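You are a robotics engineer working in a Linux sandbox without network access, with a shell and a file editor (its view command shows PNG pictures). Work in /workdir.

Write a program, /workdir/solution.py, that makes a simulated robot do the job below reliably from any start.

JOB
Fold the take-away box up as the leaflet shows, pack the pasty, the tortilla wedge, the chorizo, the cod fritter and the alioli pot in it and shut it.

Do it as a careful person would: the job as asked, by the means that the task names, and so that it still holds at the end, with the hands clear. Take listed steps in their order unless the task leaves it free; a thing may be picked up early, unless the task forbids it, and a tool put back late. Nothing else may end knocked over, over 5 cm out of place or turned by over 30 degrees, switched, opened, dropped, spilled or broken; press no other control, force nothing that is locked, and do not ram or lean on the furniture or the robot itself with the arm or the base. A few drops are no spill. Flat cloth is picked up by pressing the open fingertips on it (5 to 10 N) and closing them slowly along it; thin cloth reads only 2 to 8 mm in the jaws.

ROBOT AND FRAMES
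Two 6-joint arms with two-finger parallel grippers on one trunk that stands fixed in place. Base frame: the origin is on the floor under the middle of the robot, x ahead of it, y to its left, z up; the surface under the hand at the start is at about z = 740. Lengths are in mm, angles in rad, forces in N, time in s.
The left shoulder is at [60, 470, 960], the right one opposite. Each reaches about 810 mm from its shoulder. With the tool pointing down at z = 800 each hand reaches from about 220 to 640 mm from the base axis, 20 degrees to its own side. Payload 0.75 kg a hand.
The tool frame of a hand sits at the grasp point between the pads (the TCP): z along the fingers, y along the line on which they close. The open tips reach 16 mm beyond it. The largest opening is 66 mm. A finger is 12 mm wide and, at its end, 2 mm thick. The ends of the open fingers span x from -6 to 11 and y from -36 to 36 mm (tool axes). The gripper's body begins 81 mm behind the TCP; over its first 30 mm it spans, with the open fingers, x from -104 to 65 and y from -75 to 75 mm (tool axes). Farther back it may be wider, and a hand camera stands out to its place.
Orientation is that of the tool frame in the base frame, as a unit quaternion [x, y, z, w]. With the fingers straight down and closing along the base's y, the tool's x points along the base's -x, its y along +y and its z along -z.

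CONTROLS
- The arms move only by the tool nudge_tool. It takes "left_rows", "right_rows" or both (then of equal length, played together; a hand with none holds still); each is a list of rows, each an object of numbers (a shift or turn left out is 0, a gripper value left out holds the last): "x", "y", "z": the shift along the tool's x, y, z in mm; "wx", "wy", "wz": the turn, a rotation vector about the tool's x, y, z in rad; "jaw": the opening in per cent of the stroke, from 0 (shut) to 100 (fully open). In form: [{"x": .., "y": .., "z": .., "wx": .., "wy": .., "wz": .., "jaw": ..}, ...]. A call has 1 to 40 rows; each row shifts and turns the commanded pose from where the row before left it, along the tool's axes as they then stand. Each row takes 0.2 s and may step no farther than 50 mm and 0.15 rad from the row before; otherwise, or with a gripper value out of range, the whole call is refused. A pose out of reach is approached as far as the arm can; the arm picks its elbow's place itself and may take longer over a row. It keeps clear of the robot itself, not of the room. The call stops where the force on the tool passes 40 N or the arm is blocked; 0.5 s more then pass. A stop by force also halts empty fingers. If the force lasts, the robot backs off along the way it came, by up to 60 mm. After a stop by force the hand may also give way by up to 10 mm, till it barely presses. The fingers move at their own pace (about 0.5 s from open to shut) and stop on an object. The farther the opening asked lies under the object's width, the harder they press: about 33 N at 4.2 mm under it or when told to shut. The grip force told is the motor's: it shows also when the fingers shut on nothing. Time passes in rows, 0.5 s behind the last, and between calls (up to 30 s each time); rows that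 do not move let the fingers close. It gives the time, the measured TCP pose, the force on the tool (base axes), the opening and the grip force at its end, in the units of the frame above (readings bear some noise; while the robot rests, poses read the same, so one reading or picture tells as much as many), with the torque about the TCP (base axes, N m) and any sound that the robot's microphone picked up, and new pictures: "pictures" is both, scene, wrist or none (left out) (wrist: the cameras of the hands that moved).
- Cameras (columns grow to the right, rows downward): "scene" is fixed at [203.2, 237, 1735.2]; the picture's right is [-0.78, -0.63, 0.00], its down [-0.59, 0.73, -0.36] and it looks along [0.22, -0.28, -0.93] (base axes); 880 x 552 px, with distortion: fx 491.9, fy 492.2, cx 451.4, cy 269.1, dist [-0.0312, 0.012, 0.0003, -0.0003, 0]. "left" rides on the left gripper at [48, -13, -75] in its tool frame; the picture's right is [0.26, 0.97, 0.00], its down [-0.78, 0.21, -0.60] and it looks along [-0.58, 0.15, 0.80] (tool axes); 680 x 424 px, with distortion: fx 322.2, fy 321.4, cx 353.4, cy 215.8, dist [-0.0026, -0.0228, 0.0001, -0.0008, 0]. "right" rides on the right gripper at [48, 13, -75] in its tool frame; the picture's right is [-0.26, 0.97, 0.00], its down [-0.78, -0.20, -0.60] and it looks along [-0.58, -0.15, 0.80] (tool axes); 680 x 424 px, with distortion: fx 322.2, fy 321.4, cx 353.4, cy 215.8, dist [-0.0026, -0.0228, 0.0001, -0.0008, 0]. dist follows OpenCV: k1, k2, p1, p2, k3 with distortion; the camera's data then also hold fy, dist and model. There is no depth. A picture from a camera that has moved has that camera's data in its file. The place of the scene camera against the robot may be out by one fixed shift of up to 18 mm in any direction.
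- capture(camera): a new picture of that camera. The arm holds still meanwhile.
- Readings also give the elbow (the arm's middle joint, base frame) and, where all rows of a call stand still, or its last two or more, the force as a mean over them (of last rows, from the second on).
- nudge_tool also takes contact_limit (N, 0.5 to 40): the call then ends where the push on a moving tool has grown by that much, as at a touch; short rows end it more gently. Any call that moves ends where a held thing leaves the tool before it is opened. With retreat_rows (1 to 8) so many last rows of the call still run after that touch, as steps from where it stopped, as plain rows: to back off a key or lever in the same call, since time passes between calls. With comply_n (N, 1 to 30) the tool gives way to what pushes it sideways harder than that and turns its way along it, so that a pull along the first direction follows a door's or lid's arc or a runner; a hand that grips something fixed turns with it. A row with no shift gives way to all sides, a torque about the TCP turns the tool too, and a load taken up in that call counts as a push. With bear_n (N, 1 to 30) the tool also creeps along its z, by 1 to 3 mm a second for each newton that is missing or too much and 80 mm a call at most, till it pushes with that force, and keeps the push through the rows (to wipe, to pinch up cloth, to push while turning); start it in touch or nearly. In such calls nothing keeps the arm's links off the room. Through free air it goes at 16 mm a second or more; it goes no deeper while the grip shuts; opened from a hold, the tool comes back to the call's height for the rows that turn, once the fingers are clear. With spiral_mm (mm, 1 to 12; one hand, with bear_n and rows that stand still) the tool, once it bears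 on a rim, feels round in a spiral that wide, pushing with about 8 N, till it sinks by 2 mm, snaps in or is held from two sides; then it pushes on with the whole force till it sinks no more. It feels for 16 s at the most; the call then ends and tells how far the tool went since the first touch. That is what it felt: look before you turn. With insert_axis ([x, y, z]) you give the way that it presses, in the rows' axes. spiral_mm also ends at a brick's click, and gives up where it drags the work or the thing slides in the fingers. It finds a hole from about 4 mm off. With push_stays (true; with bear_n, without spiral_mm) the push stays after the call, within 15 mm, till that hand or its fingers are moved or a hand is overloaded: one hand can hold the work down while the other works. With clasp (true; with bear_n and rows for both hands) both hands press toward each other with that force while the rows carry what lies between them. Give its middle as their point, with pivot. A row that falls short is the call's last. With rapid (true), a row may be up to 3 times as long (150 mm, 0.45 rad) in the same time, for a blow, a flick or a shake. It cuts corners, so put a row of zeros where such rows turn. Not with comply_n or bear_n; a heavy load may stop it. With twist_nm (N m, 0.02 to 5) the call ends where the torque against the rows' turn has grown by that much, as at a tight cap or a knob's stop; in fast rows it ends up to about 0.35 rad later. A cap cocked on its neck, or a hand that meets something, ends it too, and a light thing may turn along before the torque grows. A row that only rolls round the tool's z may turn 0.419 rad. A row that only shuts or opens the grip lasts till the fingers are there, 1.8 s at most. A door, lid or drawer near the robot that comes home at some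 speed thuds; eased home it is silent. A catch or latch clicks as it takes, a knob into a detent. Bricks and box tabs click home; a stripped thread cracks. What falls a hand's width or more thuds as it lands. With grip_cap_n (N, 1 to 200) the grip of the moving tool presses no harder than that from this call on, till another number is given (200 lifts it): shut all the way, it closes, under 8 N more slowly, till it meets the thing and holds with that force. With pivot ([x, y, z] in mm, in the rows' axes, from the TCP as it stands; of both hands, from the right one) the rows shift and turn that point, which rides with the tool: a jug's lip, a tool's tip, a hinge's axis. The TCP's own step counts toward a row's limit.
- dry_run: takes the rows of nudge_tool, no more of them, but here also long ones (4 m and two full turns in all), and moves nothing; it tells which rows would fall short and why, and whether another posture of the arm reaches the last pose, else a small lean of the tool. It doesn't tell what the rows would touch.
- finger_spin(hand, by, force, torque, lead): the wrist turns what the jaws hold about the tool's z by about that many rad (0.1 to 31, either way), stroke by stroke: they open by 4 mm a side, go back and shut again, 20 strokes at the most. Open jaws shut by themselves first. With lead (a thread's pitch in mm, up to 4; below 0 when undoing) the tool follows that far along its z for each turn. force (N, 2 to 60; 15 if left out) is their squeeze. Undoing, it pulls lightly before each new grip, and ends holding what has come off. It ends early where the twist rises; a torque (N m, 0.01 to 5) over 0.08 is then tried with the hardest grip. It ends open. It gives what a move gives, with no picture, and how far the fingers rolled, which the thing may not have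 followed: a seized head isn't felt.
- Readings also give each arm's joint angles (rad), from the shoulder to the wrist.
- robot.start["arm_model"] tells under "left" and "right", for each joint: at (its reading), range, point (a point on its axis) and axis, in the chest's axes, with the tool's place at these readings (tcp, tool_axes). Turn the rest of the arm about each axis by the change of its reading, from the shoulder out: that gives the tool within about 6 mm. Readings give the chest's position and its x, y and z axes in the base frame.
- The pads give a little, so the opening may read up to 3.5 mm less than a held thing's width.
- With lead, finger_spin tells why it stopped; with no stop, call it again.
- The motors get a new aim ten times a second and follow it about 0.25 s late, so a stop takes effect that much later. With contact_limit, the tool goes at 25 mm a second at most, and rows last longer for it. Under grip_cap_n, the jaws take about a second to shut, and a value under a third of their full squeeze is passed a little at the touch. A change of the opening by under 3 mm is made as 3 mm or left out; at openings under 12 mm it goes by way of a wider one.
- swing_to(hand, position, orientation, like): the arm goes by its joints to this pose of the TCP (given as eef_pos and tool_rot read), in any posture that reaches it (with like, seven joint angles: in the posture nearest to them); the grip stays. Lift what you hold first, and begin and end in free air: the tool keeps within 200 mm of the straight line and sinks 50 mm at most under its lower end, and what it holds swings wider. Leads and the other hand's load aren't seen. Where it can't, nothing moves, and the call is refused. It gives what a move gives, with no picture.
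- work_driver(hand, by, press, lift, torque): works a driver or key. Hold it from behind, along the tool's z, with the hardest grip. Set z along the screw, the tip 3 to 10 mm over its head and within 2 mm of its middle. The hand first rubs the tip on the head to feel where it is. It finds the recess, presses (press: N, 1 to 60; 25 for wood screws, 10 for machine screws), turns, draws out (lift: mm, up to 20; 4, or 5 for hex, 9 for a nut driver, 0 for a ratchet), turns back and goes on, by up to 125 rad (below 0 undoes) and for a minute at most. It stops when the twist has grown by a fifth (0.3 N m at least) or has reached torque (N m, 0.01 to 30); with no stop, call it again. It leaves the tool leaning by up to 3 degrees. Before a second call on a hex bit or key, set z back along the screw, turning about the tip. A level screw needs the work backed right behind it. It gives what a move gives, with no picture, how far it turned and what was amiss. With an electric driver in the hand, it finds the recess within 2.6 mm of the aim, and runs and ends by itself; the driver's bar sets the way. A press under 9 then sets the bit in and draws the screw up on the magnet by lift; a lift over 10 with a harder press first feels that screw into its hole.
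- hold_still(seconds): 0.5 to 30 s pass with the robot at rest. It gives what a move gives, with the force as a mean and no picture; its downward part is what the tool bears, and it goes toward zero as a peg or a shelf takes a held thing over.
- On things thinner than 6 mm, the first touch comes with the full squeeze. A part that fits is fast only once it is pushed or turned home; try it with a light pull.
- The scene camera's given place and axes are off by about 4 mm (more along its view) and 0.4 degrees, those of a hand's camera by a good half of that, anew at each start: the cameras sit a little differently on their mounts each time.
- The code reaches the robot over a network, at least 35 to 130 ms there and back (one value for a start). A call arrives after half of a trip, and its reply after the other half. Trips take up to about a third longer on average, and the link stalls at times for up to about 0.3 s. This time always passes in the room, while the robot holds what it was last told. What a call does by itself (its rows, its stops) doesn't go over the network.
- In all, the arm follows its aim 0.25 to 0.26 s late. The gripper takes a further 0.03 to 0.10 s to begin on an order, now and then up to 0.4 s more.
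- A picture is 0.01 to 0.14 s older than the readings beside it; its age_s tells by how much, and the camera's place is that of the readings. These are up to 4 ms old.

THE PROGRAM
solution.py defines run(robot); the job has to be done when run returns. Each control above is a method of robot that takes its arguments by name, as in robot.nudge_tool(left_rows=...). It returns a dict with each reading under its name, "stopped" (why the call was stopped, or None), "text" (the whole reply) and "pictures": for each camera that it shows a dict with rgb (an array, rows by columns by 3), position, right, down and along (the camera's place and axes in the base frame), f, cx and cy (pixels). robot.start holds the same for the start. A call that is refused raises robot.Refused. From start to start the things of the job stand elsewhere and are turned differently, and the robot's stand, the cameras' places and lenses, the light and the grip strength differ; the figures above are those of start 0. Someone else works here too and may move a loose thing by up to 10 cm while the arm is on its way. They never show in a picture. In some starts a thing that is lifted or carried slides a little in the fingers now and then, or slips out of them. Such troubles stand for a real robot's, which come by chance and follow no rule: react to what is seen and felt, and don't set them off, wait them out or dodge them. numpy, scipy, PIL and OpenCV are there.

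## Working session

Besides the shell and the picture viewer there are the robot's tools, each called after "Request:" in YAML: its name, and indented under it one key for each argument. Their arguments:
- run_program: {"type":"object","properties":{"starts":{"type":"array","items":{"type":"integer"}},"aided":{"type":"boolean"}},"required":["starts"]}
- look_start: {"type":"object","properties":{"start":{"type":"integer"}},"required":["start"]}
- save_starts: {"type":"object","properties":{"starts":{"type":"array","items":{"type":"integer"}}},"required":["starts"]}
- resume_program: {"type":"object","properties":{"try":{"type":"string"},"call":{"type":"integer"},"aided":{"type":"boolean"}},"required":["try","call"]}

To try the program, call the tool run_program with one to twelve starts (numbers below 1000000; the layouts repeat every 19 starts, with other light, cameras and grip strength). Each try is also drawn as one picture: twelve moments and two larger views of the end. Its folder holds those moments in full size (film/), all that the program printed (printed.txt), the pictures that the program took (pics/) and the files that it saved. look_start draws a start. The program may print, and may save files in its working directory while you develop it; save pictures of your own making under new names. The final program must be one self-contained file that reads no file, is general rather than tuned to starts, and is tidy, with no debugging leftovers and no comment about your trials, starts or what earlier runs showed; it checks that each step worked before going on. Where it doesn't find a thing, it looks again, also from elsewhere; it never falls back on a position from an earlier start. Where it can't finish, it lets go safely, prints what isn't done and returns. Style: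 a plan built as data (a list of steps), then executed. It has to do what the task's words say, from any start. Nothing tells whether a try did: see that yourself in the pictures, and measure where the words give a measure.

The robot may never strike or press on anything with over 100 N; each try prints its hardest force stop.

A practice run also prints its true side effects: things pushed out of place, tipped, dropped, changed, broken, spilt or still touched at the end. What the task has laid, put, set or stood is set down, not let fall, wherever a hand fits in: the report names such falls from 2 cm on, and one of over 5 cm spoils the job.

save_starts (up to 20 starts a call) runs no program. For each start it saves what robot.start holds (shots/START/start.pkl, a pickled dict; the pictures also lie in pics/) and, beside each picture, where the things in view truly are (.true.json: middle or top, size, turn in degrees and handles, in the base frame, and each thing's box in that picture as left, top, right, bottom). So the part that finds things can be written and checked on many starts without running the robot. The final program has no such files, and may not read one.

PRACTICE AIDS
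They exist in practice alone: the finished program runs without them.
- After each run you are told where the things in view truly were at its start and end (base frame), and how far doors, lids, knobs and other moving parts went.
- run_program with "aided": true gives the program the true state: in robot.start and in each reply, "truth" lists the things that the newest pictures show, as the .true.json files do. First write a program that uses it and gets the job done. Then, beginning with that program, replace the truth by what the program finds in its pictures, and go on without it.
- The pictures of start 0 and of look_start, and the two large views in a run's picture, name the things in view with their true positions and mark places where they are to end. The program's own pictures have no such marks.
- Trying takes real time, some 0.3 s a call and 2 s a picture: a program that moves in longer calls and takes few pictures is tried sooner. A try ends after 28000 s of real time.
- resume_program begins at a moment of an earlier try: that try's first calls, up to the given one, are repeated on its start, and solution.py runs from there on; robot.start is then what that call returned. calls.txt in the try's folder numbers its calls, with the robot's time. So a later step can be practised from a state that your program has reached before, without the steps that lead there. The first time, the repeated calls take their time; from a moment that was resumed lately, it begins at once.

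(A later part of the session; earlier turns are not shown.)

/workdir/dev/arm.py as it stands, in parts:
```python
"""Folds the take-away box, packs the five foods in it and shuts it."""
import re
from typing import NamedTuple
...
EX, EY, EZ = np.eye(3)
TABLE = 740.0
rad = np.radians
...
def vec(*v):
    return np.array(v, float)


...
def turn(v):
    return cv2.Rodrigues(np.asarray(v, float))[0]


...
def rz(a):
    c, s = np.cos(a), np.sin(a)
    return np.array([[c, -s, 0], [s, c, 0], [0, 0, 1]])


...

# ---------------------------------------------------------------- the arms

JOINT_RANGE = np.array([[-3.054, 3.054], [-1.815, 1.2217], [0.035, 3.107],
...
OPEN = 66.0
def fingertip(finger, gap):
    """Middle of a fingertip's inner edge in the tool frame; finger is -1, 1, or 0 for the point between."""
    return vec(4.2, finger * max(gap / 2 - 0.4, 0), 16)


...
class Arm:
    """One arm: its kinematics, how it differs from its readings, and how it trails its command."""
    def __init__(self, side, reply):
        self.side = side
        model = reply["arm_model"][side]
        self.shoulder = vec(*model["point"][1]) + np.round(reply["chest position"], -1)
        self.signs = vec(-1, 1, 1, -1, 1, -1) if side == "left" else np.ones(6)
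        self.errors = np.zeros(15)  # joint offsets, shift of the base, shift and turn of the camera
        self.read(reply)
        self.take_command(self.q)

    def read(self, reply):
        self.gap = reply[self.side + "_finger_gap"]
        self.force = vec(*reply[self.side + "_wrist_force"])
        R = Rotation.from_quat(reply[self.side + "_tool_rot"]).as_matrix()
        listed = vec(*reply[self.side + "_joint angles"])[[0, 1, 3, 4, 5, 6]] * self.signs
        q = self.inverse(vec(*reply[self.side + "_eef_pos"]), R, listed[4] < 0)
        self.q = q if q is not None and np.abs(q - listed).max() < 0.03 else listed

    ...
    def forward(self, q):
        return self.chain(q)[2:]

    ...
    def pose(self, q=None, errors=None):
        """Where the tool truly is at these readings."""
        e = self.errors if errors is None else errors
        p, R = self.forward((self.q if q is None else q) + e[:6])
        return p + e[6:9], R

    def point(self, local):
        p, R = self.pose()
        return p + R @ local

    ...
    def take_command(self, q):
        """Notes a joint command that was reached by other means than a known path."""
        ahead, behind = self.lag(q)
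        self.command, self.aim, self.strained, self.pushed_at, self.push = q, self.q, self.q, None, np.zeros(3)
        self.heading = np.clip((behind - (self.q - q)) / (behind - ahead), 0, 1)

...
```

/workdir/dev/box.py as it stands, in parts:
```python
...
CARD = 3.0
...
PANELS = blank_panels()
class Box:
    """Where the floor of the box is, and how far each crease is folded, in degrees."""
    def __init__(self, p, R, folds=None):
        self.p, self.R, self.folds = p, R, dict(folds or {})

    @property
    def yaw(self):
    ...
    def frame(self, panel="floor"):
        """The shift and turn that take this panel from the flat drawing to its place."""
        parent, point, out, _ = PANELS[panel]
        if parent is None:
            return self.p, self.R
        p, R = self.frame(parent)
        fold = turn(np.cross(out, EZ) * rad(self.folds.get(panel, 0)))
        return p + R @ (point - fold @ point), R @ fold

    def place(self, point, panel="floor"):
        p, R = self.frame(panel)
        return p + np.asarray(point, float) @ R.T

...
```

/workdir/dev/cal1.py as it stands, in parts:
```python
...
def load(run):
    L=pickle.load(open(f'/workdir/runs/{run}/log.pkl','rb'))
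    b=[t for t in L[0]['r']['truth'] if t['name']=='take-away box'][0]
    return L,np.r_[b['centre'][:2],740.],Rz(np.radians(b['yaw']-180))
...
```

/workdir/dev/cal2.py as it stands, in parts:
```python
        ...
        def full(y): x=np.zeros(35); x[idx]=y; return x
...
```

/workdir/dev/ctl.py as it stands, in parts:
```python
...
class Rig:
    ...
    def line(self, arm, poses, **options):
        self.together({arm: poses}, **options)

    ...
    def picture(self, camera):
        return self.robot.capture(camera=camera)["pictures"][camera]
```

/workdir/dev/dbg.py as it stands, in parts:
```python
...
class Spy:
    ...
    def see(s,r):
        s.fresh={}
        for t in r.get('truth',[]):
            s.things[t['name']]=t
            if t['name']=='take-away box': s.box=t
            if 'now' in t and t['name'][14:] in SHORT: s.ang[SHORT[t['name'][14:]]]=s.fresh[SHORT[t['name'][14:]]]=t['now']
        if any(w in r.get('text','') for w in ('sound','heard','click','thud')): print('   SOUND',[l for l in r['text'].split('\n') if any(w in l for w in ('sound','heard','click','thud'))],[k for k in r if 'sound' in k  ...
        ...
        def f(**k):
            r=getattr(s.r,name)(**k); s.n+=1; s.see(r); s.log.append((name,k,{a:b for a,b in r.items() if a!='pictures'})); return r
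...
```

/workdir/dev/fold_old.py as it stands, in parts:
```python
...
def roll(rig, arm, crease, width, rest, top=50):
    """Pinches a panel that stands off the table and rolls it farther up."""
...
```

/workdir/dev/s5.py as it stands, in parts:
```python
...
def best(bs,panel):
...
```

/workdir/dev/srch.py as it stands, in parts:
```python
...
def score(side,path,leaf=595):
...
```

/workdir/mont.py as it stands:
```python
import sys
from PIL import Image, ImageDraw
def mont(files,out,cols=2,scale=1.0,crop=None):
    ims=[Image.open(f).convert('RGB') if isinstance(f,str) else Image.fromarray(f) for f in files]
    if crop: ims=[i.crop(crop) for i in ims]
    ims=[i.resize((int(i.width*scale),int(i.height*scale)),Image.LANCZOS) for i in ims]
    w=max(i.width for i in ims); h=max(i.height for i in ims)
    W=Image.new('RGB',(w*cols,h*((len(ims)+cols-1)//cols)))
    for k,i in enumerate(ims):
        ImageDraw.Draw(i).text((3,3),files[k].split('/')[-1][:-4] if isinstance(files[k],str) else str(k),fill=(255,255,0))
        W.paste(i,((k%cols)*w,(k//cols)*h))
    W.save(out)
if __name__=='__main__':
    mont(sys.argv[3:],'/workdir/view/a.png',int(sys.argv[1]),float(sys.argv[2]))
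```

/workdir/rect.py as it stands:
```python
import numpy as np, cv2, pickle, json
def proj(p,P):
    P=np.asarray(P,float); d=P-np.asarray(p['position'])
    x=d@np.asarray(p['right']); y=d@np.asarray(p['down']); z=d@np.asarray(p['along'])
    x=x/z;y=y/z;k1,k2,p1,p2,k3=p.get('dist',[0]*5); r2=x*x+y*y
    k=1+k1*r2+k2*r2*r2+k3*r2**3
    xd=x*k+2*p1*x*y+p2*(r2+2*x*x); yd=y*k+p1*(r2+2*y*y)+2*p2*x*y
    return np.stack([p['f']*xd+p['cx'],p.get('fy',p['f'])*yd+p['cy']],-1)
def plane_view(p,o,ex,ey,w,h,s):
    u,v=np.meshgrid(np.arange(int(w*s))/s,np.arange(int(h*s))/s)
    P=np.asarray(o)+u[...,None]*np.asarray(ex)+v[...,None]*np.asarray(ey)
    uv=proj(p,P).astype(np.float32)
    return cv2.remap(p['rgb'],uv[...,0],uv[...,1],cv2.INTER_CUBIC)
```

View /workdir/view/a.png

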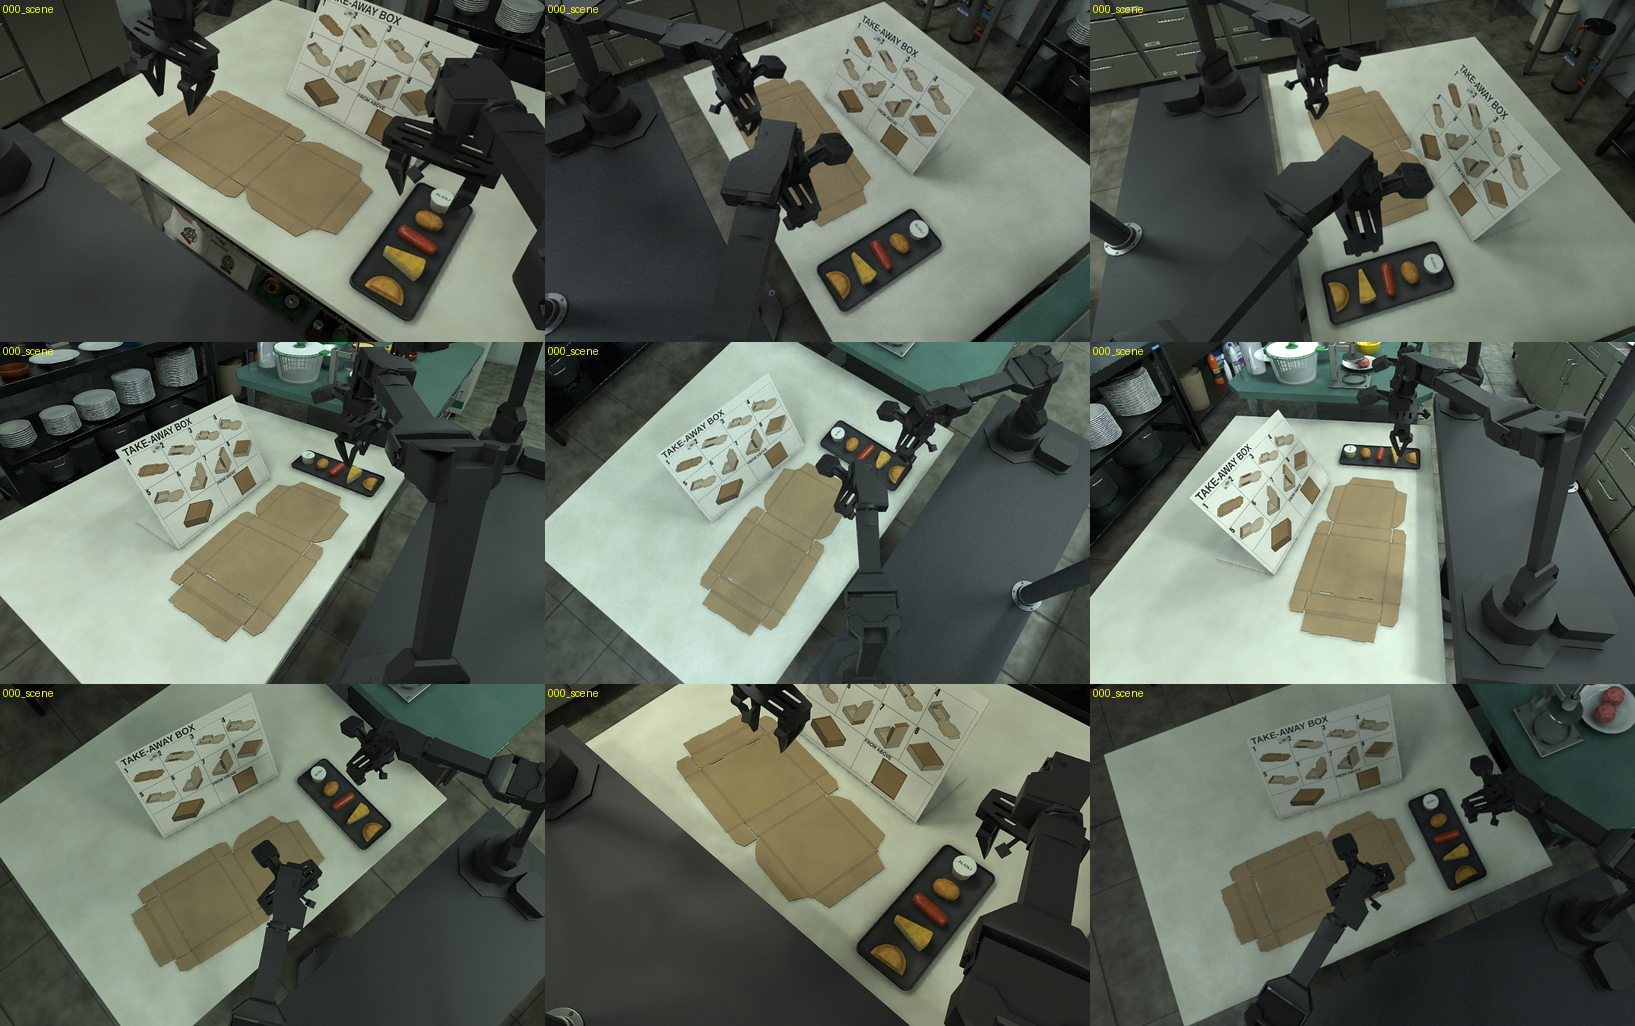

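```bash
cd /workdir; cat dev/tips.py | head -30; python3 - <<'EOF'
import pickle,numpy as np,cv2,sys
sys.path.insert(0,'/workdir')
from rect import *
from scipy.spatial.transform import Rotation as Ro
np.set_printoptions(precision=3,suppress=True,linewidth=160)
ims=[]
for s in range(19):
    st=pickle.load(open(f'shots/{s}/start.pkl','rb'))
    if s<4:
      for h in('left','right'):
        p=st['pictures'][h]; R=Ro.from_quat(st[h+'_tool_rot']).as_matrix(); C=np.stack([p['right'],p['down'],p['along']],1)
        print(s,h,R.T@(np.array(p['position'])-st[h+'_eef_pos']),Ro.from_matrix(R.T@C).as_rotvec(),p['f'],p['cx'],p['rgb'].shape, p['position'],p['along'] if s==0 else '')
    p=st['pictures']['scene']
    im=plane_view(p,[900,800,740],[0,-1,0],[-1,0,0],1400,800,0.28).copy()
    for x in (190,240,290,600): cv2.line(im,(0,int((900-x)*.28)),(15,int((900-x)*.28)),(255,0,0))
    for y in (600,0,-400): cv2.line(im,(int((800-y)*.28),0),(int((800-y)*.28),224),(255,0,0))
    ims.append(im)
from mont import mont
mont(ims,'view/a.png',4)
EOF
```

```text
from cal1 import *
np.set_printoptions(precision=3,suppress=True,linewidth=170)
def pts(g,gap):
    xa,xb,ka,kb,ky,t,kp,y0=g; P=[];T=[];O=[]
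    for s in (-1,1):
        y=gap/2+y0
        for L in np.arange(2,34,2.): P.append([xa-ka*L,s*(y+kp*L),16-L]); T.append([-ka,s*kp,-1])
        for f in np.linspace(.15,.85,8): P.append([xa+(xb-xa)*f,s*y,16]); T.append([1,0,0])
        for L in np.arange(2,34,2.): P.append([xb+kb*L,s*(y+t+ky*L),16-L]); T.append([kb,s*ky,-1])
        O+=[[3.5,s*y,0]]*40
    return np.array(P),np.array(T),np.array(O)
D=[]
for s in range(19):
    d=pickle.load(open(f'../shots/{s}/start.pkl','rb'))
    for h in SH:
        p=d['pictures'][h]; P,R=pread(h,d); c,C=camof(p); D.append(dict(h=h,p=p,mc=R.T@(c-P),mR=R.T@C,x=np.zeros(6),gap=d[h+'_finger_gap']))
for h in SH:
    mc=np.mean([d['mc'] for d in D if d['h']==h],0); mR=Rot.from_matrix([d['mR'] for d in D if d['h']==h]).mean().as_matrix(); print(h,mc,np.std([d['mc'] for d in D if d['h']==h],0),rotvec(mR),[d['gap'] for d in D if d['h']==h][:6])
    for d in D:
        if d['h']==h: d['mc'],d['mR']=mc,mR
g=np.array([-1,9,0.2,0.25,0.3,.5,0.05,0]); sig=np.array([1.5,1.5,1.5,.004,.004,.004])
cam=lambda d,x:withpose(d['p'],d['mc']+x[:3],rot(x[3:])@d['mR'])
for rng,sc in ((16,3),(10,2),(6,1),(3,.5),(3,.3)):
    for d in D:
        P,T,O=pts(g,66); q=cam(d,d['x']); uv=proj(q,P); tg=proj(q,P+T*.1)-uv; n=np.c_[tg[:,1],-tg[:,0]]; n/=np.linalg.norm(n,axis=1)[:,None]; n*=np.sign(((uv-proj(q,O))*n).sum(1))[:,None]
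        lum=cv2.GaussianBlur(d['p']['rgb'].astype(np.float32).mean(2),(0,0),.7); s=np.arange(-rng,rng+.01,.25); S=uv[:,None]+n[:,None]*s[None,:,None]
        at=lambda o:map_coordinates(lum,[(S+n[:,None]*o)[...,1],(S+n[:,None]*o)[...,0]],order=1)
        G=(at(.7)-at(-.7))*(at(-3)<55); k=G.argmax(1); d['ok']=G.max(1)>12; d['tgt']=uv+n*s[k][:,None]; d['n']=n
    def r1(g,d,x): return np.r_[(((proj(cam(d,x),pts(g,66)[0])-d['tgt'])*d['n']).sum(1))[d['ok']],x/sig*0.5]
    from scipy.sparse import lil_matrix
0 left [ 47.642 -12.6   -74.231] [-0.544 -0.418  1.263] 322.2 353.4 (424, 680, 3) [ 237.5   33.5 1126. ] [ 0.571  0.164 -0.804]
0 right [ 46.826  12.492 -74.802] [-0.449 -0.583  1.758] 322.2 353.4 (424, 680, 3) [ 431.9 -353.6 1075. ] [ 0.567 -0.154 -0.809]
1 left [ 47.991 -12.4   -74.077] [-0.544 -0.418  1.265] 322.2 353.4 (424, 680, 3) [ 221.    93.5 1149.9] 
1 right [ 48.002  12.04  -74.897] [-0.446 -0.583  1.761] 322.2 353.4 (424, 680, 3) [ 347.  -244.8 1069.9] 
2 left [ 47.594 -12.644 -74.511] [-0.543 -0.42   1.265] 322.2 353.4 (424, 680, 3) [ 220.    96.6 1138.9] 
2 right [ 48.256  12.039 -75.099] [-0.447 -0.583  1.761] 322.2 353.4 (424, 680, 3) [ 398.9 -295.1 1096.2] 
3 left [ 47.691 -12.598 -74.082] [-0.544 -0.42   1.262] 322.2 353.4 (424, 680, 3) [ 289.    93.6 1089.2] 
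3 right [ 48.15   12.192 -74.868] [-0.448 -0.584  1.758] 322.2 353.4 (424, 680, 3) [ 270.1 -140.7 1129.5] 
```

View /workdir/view/a.png

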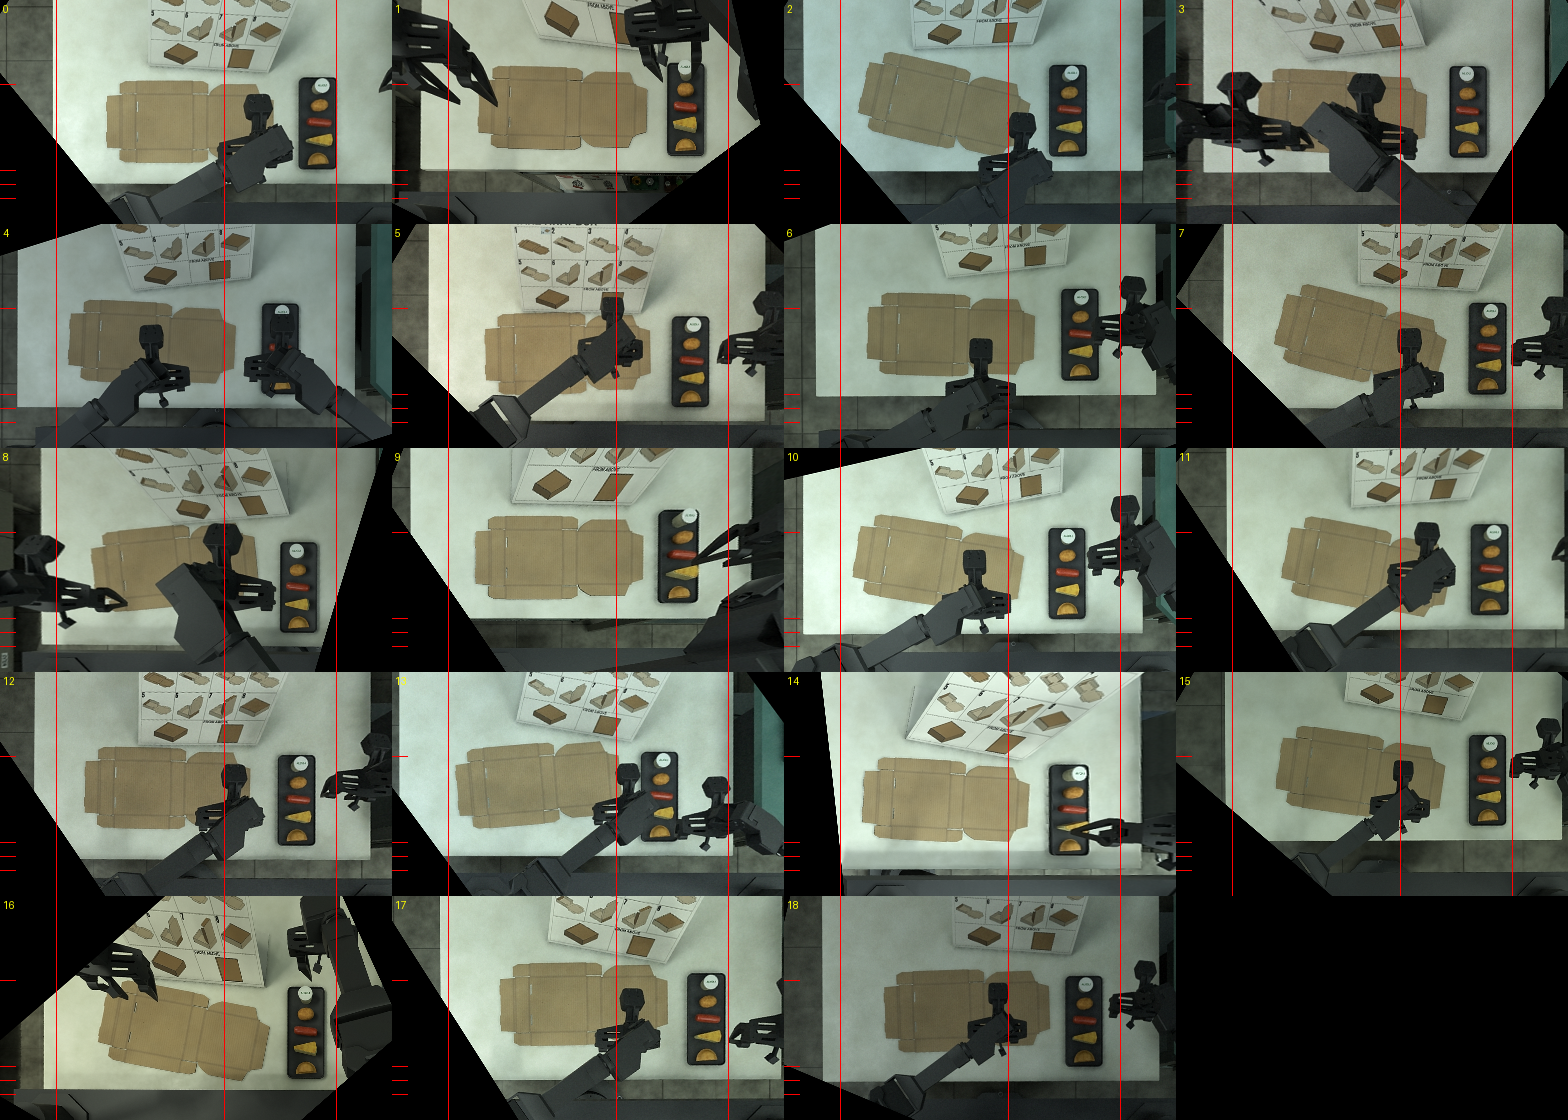

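```bash
cd /workdir/dev; python3 - <<'EOF'
s=open('box.py').read()
s=s.replace('''        self.p, self.R, self.folds = p, R, dict(folds or {})
''','''        self.p, self.R, self.folds = p, R, dict(folds or {})
        self.frames = {"floor": (p, R)}
''')
s=s.replace('''        parent, point, out, _ = PANELS[panel]
        if parent is None:
            return self.p, self.R
        p, R = self.frame(parent)
        fold = turn(np.cross(out, EZ) * rad(self.folds.get(panel, 0)))
        return p + R @ (point - fold @ point), R @ fold
''','''        if panel not in self.frames:
            parent, point, out, _ = PANELS[panel]
            p, R = self.frame(parent)
            fold = turn(vec(out[1], -out[0], 0) * rad(self.folds.get(panel, 0)))
            self.frames[panel] = p + R @ (point - fold @ point), R @ fold
        return self.frames[panel]
''')
open('box.py','w').write(s)
s=open('arm.py').read()
s=s.replace('''        self.read(reply)
        self.take_command(self.q)

''','''        self.read(reply)
        self.take_command(self.q)
        (p, R), (lens, view) = self.forward(self.q), camera_place(reply["pictures"][side])
        self.mount = R.T @ (lens - p), R.T @ view

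''')
s=s.replace('''    def point(self, local):''','''    def lens(self, errors=None):
        """Where the hand's camera truly sits in the tool frame."""
        e = self.errors if errors is None else errors
        return self.mount[0] + e[9:12], turn(e[12:15]) @ self.mount[1]

    def camera(self, q=None, errors=None):
        (p, R), (lens, view) = self.pose(q, errors), self.lens(errors)
        return p + R @ lens, R @ view

    def point(self, local):''')
s=s.replace('''# ---------------------------------------------------------------- the arms
''','''def camera_place(picture):
    """The place and axes (right, down, along) that are given with a picture."""
    u, _, v = np.linalg.svd(np.transpose([picture["right"], picture["down"], picture["along"]]))
    return vec(*picture["position"]), u @ v


# ---------------------------------------------------------------- the arms
''')
open('arm.py','w').write(s)
EOF
cat > see.py <<'EOF'


# ---------------------------------------------------------------- seeing

class View:
    """A picture, sorted into card and table, and the true place of its camera."""

    def __init__(self, picture, place):
        self.place = place
        self.focal, self.centre = vec(picture["f"], picture.get("fy", picture["f"])), vec(picture["cx"], picture["cy"])
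        self.distortion = picture.get("dist", np.zeros(5))
        rgb = cv2.GaussianBlur(np.asarray(picture["rgb"], np.float32), (0, 0), 0.7)
        self.colour = rgb / np.median(rgb[rgb[..., 2] >= np.percentile(rgb[..., 2], 94)], 0)
        smooth = cv2.GaussianBlur(self.colour, (0, 0), 1.0)
        self.light = smooth.mean(2)
        self.tint = (smooth[..., 0] - smooth[..., 2]) / (smooth.sum(2) + 0.03)
        card = (self.tint > 0.1) & (self.tint < 0.36) & (self.light > 0.16)
        self.kind = card * np.float32(1) - ((self.tint < 0.07) & (self.light > 0.45))  # card 1, table -1, else 0

    def moved(self, place):
        view = copy.copy(self)
        view.place = place
        return view

    def project(self, points):
        """The pixels of these points; those that lie far out of view are drawn in toward it."""
        local = (points - self.place[0]) @ self.place[1]
        xy = local[..., :2] / np.maximum(local[..., 2:], 10)
        r2 = np.minimum((xy ** 2).sum(-1, keepdims=True), 2.0)
        k1, k2, p1, p2, k3 = self.distortion
        skew = 2 * (xy @ vec(p2, p1))[..., None] * xy + r2 * vec(p2, p1)
        return (xy * (1 + r2 * (k1 + r2 * (k2 + r2 * k3))) + skew) * self.focal + self.centre

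    def ground(self, pixels, height):
        """The points at this height that these pixels show."""
        matrix = np.array([[self.focal[0], 0, self.centre[0]], [0, self.focal[1], self.centre[1]], [0, 0, 1]])
        xy = cv2.undistortPoints(np.reshape(pixels, (-1, 1, 2)).astype(float), matrix, vec(*self.distortion))[:, 0]
        rays = np.c_[xy, np.ones(len(xy))] @ self.place[1].T
        return self.place[0] + rays * (height - self.place[0][2]) / rays[:, 2:]


def sample(image, pixels):
    return map_coordinates(image, [pixels[..., 1], pixels[..., 0]], order=1)


def rim_points():
    """Points round each panel of the flat blank, on both faces: the panel's number, the point, and its edge's way."""
    found = []
    for number, (*_, outline) in enumerate(PANELS.values()):
        for a, b in zip(outline, np.roll(outline, -1, 0)):
            length = np.linalg.norm(b - a)
            way = (b - a) / max(length, 1)
            found += [[number, *(a + way * t), 0, *way, 0] for t in np.arange(4, length - 3, 6)]
    found = np.array(found)
    return np.tile(found[:, 0].astype(int), 2), np.vstack([found[:, 1:4], found[:, 1:4] + CARD * EZ]), np.tile(found[:, 4:], (2, 1))


RIM_PANEL, RIM_POINT, RIM_WAY = rim_points()


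def rim_places(box, which, along=0.0):
    shifts, turns = map(np.array, zip(*map(box.frame, PANELS)))
    panels = RIM_PANEL[which]
    return shifts[panels] + np.einsum("nij,nj->ni", turns[panels], RIM_POINT[which] + along * RIM_WAY[which])


class Edges(NamedTuple):
    """Rim points of the box, their pixels in a picture, and the outward normals there."""
    which: np.ndarray
    pixels: np.ndarray
    normals: np.ndarray

    def misfit(self, view, box):
        return ((view.project(rim_places(box, self.which)) - self.pixels) * self.normals).sum(1)


def outline(view, box):
    """Where the box ought to stand out against its background."""
    mask = np.zeros(view.kind.shape, np.float32)
    for name, (*_, corners) in PANELS.items():
        for z in (0, CARD):
            pixels = view.project(box.place(np.c_[corners, np.full(len(corners), z)], name))
            cv2.fillPoly(mask, [np.round(np.clip(pixels, -3000, 3000) * 8).astype(np.int32)], 1, shift=3)
    which = np.arange(len(RIM_PANEL))
    pixels = view.project(rim_places(box, which))
    ways = view.project(rim_places(box, which, 1.0)) - pixels
    normals = ways[:, ::-1] * (1, -1) / (np.linalg.norm(ways, axis=1)[:, None] + 1e-9)
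    normals *= np.where(sample(mask, pixels + 5 * normals) > sample(mask, pixels - 5 * normals), -1, 1)[:, None]
    outermost = ((pixels - np.roll(pixels, len(pixels) // 2, 0)) * normals).sum(1) >= 0
    free = sum(sample(mask, pixels + k * normals) for k in (2.5, 5, 8)) < 0.2
    framed = ((pixels > 6) & (pixels < np.subtract(mask.shape[::-1], 7))).all(1)
    keep = outermost & free & framed & (sample(mask, pixels - 4 * normals) > 0.9)
    return Edges(which[keep], pixels[keep], normals[keep])


def strongest_step(score, pixels, normals, reach):
    """For profiles taken every half pixel along the normals: which have a peak, and at which pixel."""
    offsets = np.arange(-reach, reach + 0.1, 0.5)
    k = np.clip((score * (1 - 0.6 * np.abs(offsets) / reach)).argmax(1), 1, len(offsets) - 2)
    before, peak, after = (score[np.arange(len(k)), k + d] for d in (-1, 0, 1))
    fine = np.clip(0.5 * (before - after) / np.minimum(before - 2 * peak + after, -1e-6), -1, 1)
    return np.minimum(before, after) > 0, pixels + normals * (offsets[k] + fine / 2)[:, None]


def profiles(image, pixels, normals, reach, shift):
    return sample(image, pixels[:, None] + normals[:, None] * (np.arange(-reach, reach + 0.1, 0.5) + shift)[:, None])


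def find_edges(view, box, reach):
    """The steps from card to table that lie within reach of the box's outline, in pixels."""
    which, pixels, normals = outline(view, box)

    def along(image, shift):
        return profiles(image, pixels, normals, reach, shift)

    blue = view.colour[..., 2]
    step = along(blue, 0.7) - along(blue, -0.7) + along(view.tint, -1) - along(view.tint, 1)
    good, pixels = strongest_step(step * (along(view.kind, -3.5) > 0.5) * (along(view.kind, 3) < -0.5), pixels, normals, reach)
    return Edges(which[good], pixels[good], normals[good])


def settle(residuals, x, spread, scale):
    """Robust least squares for values that are thought to lie within their spread of zero. Also gives their new spread."""
    for _ in range(4):
        r = residuals(x)
        slopes = np.transpose([residuals(x + d) - r for d in np.diag(spread) / 1000]) * 1000
        weights = 0.25 / (scale ** 2 + r ** 2)
        doubt = np.linalg.inv(slopes.T @ (slopes * weights[:, None]) + np.eye(len(x)))
        x = x - spread * (doubt @ (slopes.T @ (weights * r) + x / spread))
    return x, spread * np.sqrt(np.diag(doubt))


def align(state, spread, reaches):
    """Fits the values for which state gives the box and the views of it, from coarse to fine."""
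    x = np.zeros(len(spread))
    for reach in reaches:
        box, views = state(x)
        found = [find_edges(view, box, reach) for view in views]

        def residuals(values):
            box, views = state(values)
            return np.concatenate([edges.misfit(view, box) for edges, view in zip(found, views)])

        x, left = settle(residuals, x, spread, reach / 6)
    return x, left, found


def agreement(view, box):
    """How many points of the outline the picture bears out, and how many it belies."""
    _, pixels, normals = outline(view, box)
    inside, outside = sample(view.kind, pixels - 4 * normals), sample(view.kind, pixels + 4 * normals)
    return np.sum((inside > 0.5) & (outside < -0.5)), np.sum((inside < -0.5) | (outside > 0.5))


def search(views, box, reach, turns):
    """The box shifted within reach and turned to where its outline parts card from table best."""
    span = np.arange(-reach, reach + 1, 10.0)
    shifts = np.stack(np.meshgrid(span, span, [0.0]), -1).reshape(-1, 1, 3)
    scores = np.zeros((len(turns), len(shifts)))
    for view in views:
        which, pixels, normals = (values[::4] for values in outline(view, box))
        points = rim_places(box, which)
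        depth = (points - view.place[0]) @ view.place[1][:, 2:]
        across = normals @ view.place[1][:, :2].T * (depth > 0)
        for k, angle in enumerate(turns):
            for side in (-1, 1):
                probes = box.p + (points + 9 * side * across - box.p) @ rz(rad(angle)).T
                scores[k] -= side * sample(view.kind, view.project(probes + shifts)).sum(1)
    k, i = np.unravel_index(scores.argmax(), scores.shape)
    return Box(box.p + shifts[i, 0], rz(rad(turns[k])) @ box.R, box.folds)


def fit_box(views, box, loose):
    """The box as the views show it, and how unsure each fold still is; loose tells that of some folds beforehand."""
    names = [name for name in PANELS if name in box.folds or name in loose]

    def state(x):
        folds = {name: box.folds.get(name, 0) + change for name, change in zip(names, x[3:])}
        return Box(box.p + vec(x[0], x[1], 0), rz(rad(x[2])) @ box.R, folds), views

    x, left, _ = align(state, vec(12, 12, 4, *(loose.get(name, 2) for name in names)), (30, 18, 10, 5, 3))
    return state(x)[0], dict(zip(names, left[3:]))


def fit_camera(view, box, shift, swing):
    """The view with its camera put where the flat blank shows it to be, and the edges that show it."""
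    p, R = view.place

    def state(x):
        return box, [view.moved((p + x[:3], turn(x[3:]) @ R))]

    x, _, (edges,) = align(state, np.repeat((shift, swing), 3), [r for r in (50, 35, 20, 10, 5, 3) if r <= swing * 1000 + 14])
    return state(x)[1][0], edges


def finger_rims():
    """Points on the edges of the open fingers that a hand's camera sees, with the edges' ways and the fingers' middles."""
    points, ways, middles = [], [], []
    for side in (-1, 1):
        y = fingertip(1, OPEN)[1]
        for start, way, count in (((-0.6, y, 16), (-0.354, 0.096, -1), 16), ((-0.6, y, 16), (0.53, 0, 0), 8),
                                  ((8.9, y + 2.9, 16), (0.21, 0.4, -1), 16)):
            points += [(vec(*start) + 2 * k * vec(*way)) * (1, side, 1) for k in range(1, count + 1)]
            ways += [vec(*way) * (1, side, 1)] * count
            middles += [vec(3.5, side * y, 0)] * count
    return np.array(points), np.array(ways), np.array(middles)


def finger_misfit(arm, views):
    """A function that tells, for errors of the arm, how far the fingers would show from where they do."""
    points, ways, middles = finger_rims()
    light = np.mean([view.colour.mean(2) for view in views], 0)

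    def misfit(errors):
        return ((views[0].moved(arm.lens(errors)).project(points) - found) * normals).sum(1)[good]

    errors = np.zeros(len(ARM_SPREAD))
    for reach in (16, 8, 3):
        view = views[0].moved(arm.lens(errors))
        pixels = view.project(points)
        normals = (view.project(points + ways) - pixels)[:, ::-1] * (1, -1)
        normals *= (np.sign(((pixels - view.project(middles)) * normals).sum(1)) / np.linalg.norm(normals, axis=1))[:, None]
        step = profiles(light, pixels, normals, reach, 0.7) - profiles(light, pixels, normals, reach, -0.7)
        good, found = strongest_step(step * (step > 0.03) * (profiles(light, pixels, normals, reach, -3) < 0.3), pixels, normals, reach)
        errors = settle(misfit, errors, ARM_SPREAD, reach / 6)[0]
    return misfit


ARM_SPREAD = vec(0.02, 0.01, 0.01, 0.04, 0.04, 0.04, 6, 6, 6, 2.5, 2.5, 2.5, 0.004, 0.004, 0.004)


def fit_arm(arm, sights, box, unsure):
    """The arm's errors and the blank's place that explain the sights (readings, view, edges), and what they leave over."""
    fingers = finger_misfit(arm, [view for _, view, _ in sights])

    def blank(x):
        return Box(box.p + vec(x[-3], x[-2], 0), rz(rad(x[-1])) @ box.R)

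    def outlines(x):
        return np.concatenate([edges.misfit(view.moved(arm.camera(q, x)), blank(x)) for q, view, edges in sights])

    x = np.r_[arm.errors, 0, 0, 0]
    for scale in (20, 4, 1.5):
        x = settle(lambda x: np.r_[outlines(x), fingers(x) * 2 * scale], x, np.r_[ARM_SPREAD, vec(15, 15, 1) * unsure], scale)[0]
    return x[:-3], blank(x), np.percentile(np.abs(outlines(x)), 75)
EOF
sed -i 's/^import re$/import copy\nimport re/' arm.py
cat > v1.py <<'EOF'
"""offline: coarse find in all start scene pictures"""
import pickle,json,glob,time,numpy as np
ns={}; exec(''.join(open(f).read() for f in ('arm.py','ctl.py','box.py','see.py')),ns); globals().update(ns)
np.set_printoptions(precision=1,suppress=True,linewidth=200)
if __name__=='__main__':
  for s in range(19):
    st=pickle.load(open(f'../shots/{s}/start.pkl','rb')); d=json.load(open(glob.glob(f'../shots/{s}/pics/*scene.true.json')[0]))
    if isinstance(d,dict): d=d.get('things',d)
    b=[x for x in d if x['name']=='take-away box'][0]; t0=time.time()
    v=View(st['pictures']['scene'],camera_place(st['pictures']['scene']))
    c=search([v],Box(vec(470,250,TABLE),np.eye(3)),220,np.arange(-36,37,4)); t1=time.time(); f,_=fit_box([v],c,{})
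    print(s,c.p[:2]-b['centre'][:2],f.p[:2]-b['centre'][:2],round(f.yaw-(b['yaw']%360-180),1),agreement(v,f),len(outline(v,f).which),'%.1f %.1f s'%(t1-t0,time.time()-t1),'tint %.2f'%np.median(sample(v.tint,v.project(f.place([(x,y,3) for x in(-50,0,50) for y in range(-300,150,30)])))))
EOF
python3 v1.py
```

```text
0 [ 12. -19.] [  8.9 -12.9] 0.2 (np.int64(192), np.int64(0)) 258 1.4 0.1 s tint 0.12
1 [ 4. 15.] [6.8 8.6] -0.3 (np.int64(226), np.int64(0)) 257 0.8 0.1 s tint 0.13
2 [1. 6.] [3.2 4.7] 0.3 (np.int64(225), np.int64(1)) 259 0.8 0.1 s tint 0.12
3 [-5. 13.] [ 0.7 13.5] 0.3 (np.int64(141), np.int64(1)) 256 0.8 0.1 s tint -0.01
4 [ 7. 14.] [7.5 9.9] -0.8 (np.int64(211), np.int64(0)) 260 0.8 0.1 s tint 0.12
5 [11. -7.] [ 9.  -3.6] -0.1 (np.int64(213), np.int64(0)) 260 0.7 0.1 s tint 0.11
6 [-6.  5.] [-0.1  5.2] 0.5 (np.int64(245), np.int64(0)) 258 0.8 0.1 s tint 0.12
7 [5. 5.] [6.7 6.4] -0.4 (np.int64(213), np.int64(0)) 260 0.8 0.1 s tint 0.12
8 [  4. -19.] [  5. -13.] -0.5 (np.int64(153), np.int64(1)) 256 0.7 0.1 s tint 0.12
9 [10.  5.] [5.7 5.4] 0.0 (np.int64(255), np.int64(2)) 260 0.7 0.1 s tint 0.12
10 [1. 6.] [1.1 6.1] 0.1 (np.int64(209), np.int64(1)) 258 1.0 0.1 s tint 0.12
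11 [13. -4.] [12.2 -5.1] 0.1 (np.int64(189), np.int64(0)) 260 0.7 0.1 s tint 0.12
12 [-4.  0.] [-7.1  4.1] -0.1 (np.int64(203), np.int64(0)) 259 0.7 0.1 s tint 0.12
13 [8. 6.] [3.3 1.7] -0.2 (np.int64(214), np.int64(2)) 259 0.8 0.1 s tint 0.12
14 [12. -5.] [6.9 0.3] -0.1 (np.int64(256), np.int64(0)) 257 0.7 0.1 s tint 0.12
15 [14. -2.] [10.6 -0.6] 0.7 (np.int64(221), np.int64(0)) 261 0.7 0.1 s tint 0.12
16 [11. 16.] [10.3 13.9] 0.3 (np.int64(234), np.int64(0)) 259 1.0 0.1 s tint 0.12
17 [14.  1.] [11.   1.2] 0.0 (np.int64(217), np.int64(0)) 258 0.7 0.1 s tint 0.12
18 [-1. -7.] [-0.3 -9.8] -0.1 (np.int64(224), np.int64(0)) 260 0.8 0.1 s tint 0.12
```

```bash
cd /workdir/dev; sed -i 's/(self.tint > 0.1) \& (self.tint < 0.36)/(self.tint > 0.07) \& (self.tint < 0.3)/; s/(self.tint < 0.07) \& (self.light > 0.45)/(self.tint < 0.055) \& (self.light > 0.45)/' see.py
cat > v2.py <<'EOF'
"""offline: incremental calibration on the 004 logs"""
from v1 import *
from mont import mont
np.set_printoptions(precision=3,suppress=True,linewidth=200)
old=pickle.load(open('errs.pkl','rb')); ims=[]
for s in (0,13,16):
    L=pickle.load(open(f'/workdir/runs/004_start{s}/log.pkl','rb')); st=pickle.load(open(f'../shots/{s}/start.pkl','rb'))
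    v=View(st['pictures']['scene'],camera_place(st['pictures']['scene']))
    box=fit_box([v],search([v],Box(vec(470,250,TABLE),np.eye(3)),220,np.arange(-36,37,4)),{})[0]
    for h in ('left','right'):
        arm=Arm(h,st); E=[e['r'] for e in L if e['tag']=='cal '+h]; sights=[]; t0=time.time(); B=box; log=[]
        for r in E[:9]:
            arm.read(r); v=View(r['pictures'][h],arm.camera()); w,edges=fit_camera(v,B,12,0.04)
            a=agreement(w,B); log.append(f'{a[0]}/{a[1]}')
            if a[0]>40 and a[1]<0.1*a[0]:
                sights.append((arm.q,w,edges)); arm.errors,B,left=fit_arm(arm,sights,box,1 if h=='left' else 0.01)
        box=B; print(s,h,' '.join(log),'left %.2f'%left,box.p,'%.1f'%box.yaw,'%.1fs'%(time.time()-t0)); print('   ',arm.errors,'\n   ',old[s][h])
        d=[]
        for r in E[9:]:
            arm.read(r); v=View(r['pictures'][h],arm.camera()); w,edges=fit_camera(v,box,12,0.04); a=agreement(w,box)
            if a[0]>60 and a[1]<0.1*a[0]:
                tip=arm.point(fingertip(0,0)); d.append(w.place[0]+w.place[1]@v.place[1].T@(tip-v.place[0])-tip)
        print('    tip err on unseen',len(d),np.sqrt(np.mean(np.square(d),0)),np.abs(d).max(0))
        ims.append(np.dstack([(v.kind*100+128)]*3).astype(np.uint8))
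mont(ims,'../view/a.png',3,0.6)
EOF
PYTHONPATH=/workdir python3 v2.py
```

```text
Traceback (most recent call last):
  File "/workdir/dev/v2.py", line 2, in <module>
    from v1 import *
  File "/workdir/dev/v1.py", line 3, in <module>
    ns={}; exec(''.join(open(f).read() for f in ('arm.py','ctl.py','box.py','see.py')),ns); globals().update(ns)
           ~~~~^^^^^^^^^^^^^^^^^^^^^^^^^^^^^^^^^^^^^^^^^^^^^^^^^^^^^^^^^^^^^^^^^^^^^^^^^^^
  File "<string>", line 6, in <module>
ModuleNotFoundError: No module named 'cv2'
```

```bash
cd /workdir/dev; echo $PYTHONPATH; sed -i 's/^from mont import mont/import sys; sys.path.insert(0,"\/workdir"); from mont import mont/' v2.py; python3 v2.py
```

```text
0 left 73/0 148/0 126/1 130/0 119/2 121/2 124/0 85/0 119/0 left 0.82 [458.948 226.357 740.   ] -0.1 5.6s
    [ 0.002 -0.006  0.002 -0.016  0.002 -0.032  1.296 -1.637 -0.432  0.73   0.644 -1.522  0.001 -0.006 -0.   ] 
    [ 0.006 -0.004 -0.    -0.015  0.003 -0.03  -1.409 -0.057 -0.339  0.724  0.671 -1.483  0.002 -0.007 -0.001]
    tip err on unseen 16 [1.374 0.807 1.319] [2.656 1.533 2.695]
0 right 78/0 58/0 143/0 149/0 108/0 55/0 58/2 52/0 70/0 left 1.01 [458.947 226.361 740.   ] -0.1 4.9s
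    [-0.005  0.007 -0.005  0.02   0.     0.044  1.657 -6.418  3.152  1.616  2.643  3.093 -0.001 -0.     0.002] 
    [-0.008  0.005  0.     0.022 -0.     0.042  1.341 -1.52   4.198  0.588  2.597  3.309 -0.001 -0.002 -0.   ]
    tip err on unseen 3 [1.889 1.452 1.907] [2.113 1.773 2.817]
13 left 109/0 131/0 88/0 84/0 92/0 83/0 74/0 49/4 64/0 left 1.48 [492.389 366.318 740.   ] 5.1 5.7s
    [-0.008  0.003  0.013  0.04  -0.026 -0.055  0.447 -0.095  5.251 -1.135  1.415  1.498 -0.001 -0.005  0.001] 
    [-0.011  0.005  0.011  0.04  -0.022 -0.055  1.907 -0.477  6.026 -1.182  1.333  1.502 -0.003 -0.003  0.001]
    tip err on unseen 16 [1.107 1.56  1.006] [2.642 3.764 2.978]
13 right 78/0 186/0 119/0 98/0 64/0 70/0 155/0 202/0 83/0 left 1.20 [492.382 366.32  740.   ] 5.1 5.3s
    [ 0.     0.    -0.004  0.032  0.035 -0.03  12.219 -3.432  3.392 -1.801 -0.74   2.886  0.001 -0.003  0.001] 
    [-0.007 -0.001 -0.003  0.033  0.035 -0.034  7.232 -2.805  3.417 -1.318 -0.712  3.17   0.002 -0.004  0.002]
    tip err on unseen 3 [2.641 1.127 1.613] [3.858 1.727 2.699]
16 left 148/0 86/0 65/0 135/0 152/0 61/0 82/0 124/0 154/0 left 0.64 [415.284 218.771 740.   ] -10.0 5.2s
    [-0.005 -0.     0.002  0.03   0.034  0.002  2.24   1.459  1.679  0.83   1.149  0.831  0.002  0.001 -0.002] 
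    [-0.019  0.003 -0.005  0.031  0.036  0.007  7.747  2.885  0.548  0.92   1.066  1.216  0.002  0.002 -0.001]
    tip err on unseen 14 [1.077 1.221 0.843] [2.898 2.524 2.308]
16 right 124/0 100/4 157/0 64/0 175/0 104/0 56/0 88/0 76/0 left 0.70 [415.28  218.771 740.   ] -10.0 4.8s
    [ 0.02   0.009 -0.001 -0.018  0.007 -0.023  7.05   0.62   4.371  3.728  0.307 -1.544 -0.002 -0.005  0.001] 
    [-0.     0.008 -0.003 -0.019  0.008 -0.024 -2.802  2.914  3.674  4.201  0.903 -1.573 -0.001 -0.002  0.001]
    tip err on unseen 3 [0.948 0.403 0.656] [1.421 0.69  1.002]
```

```bash
cd /workdir
python3 - <<'EOF'
import pickle,numpy as np,sys
from rect import *
from mont import mont
ims=[pickle.load(open(f'shots/{s}/start.pkl','rb'))['pictures']['right']['rgb'] for s in (3,13)]
for s in (1,16):
    p=pickle.load(open(f'shots/{s}/start.pkl','rb'))['pictures']['scene']; c={1:(500,-255),16:(400,-305)}[s]
    uv=proj(p,[*c,755]).astype(int); im=p['rgb'][max(uv[1]-130,0):uv[1]+130,max(uv[0]-170,0):uv[0]+170]; ims.append(cv2.resize(im,None,fx=2,fy=2,interpolation=cv2.INTER_CUBIC))
mont(ims,'view/a.png',2)
EOF
```

```text
(no output)
```

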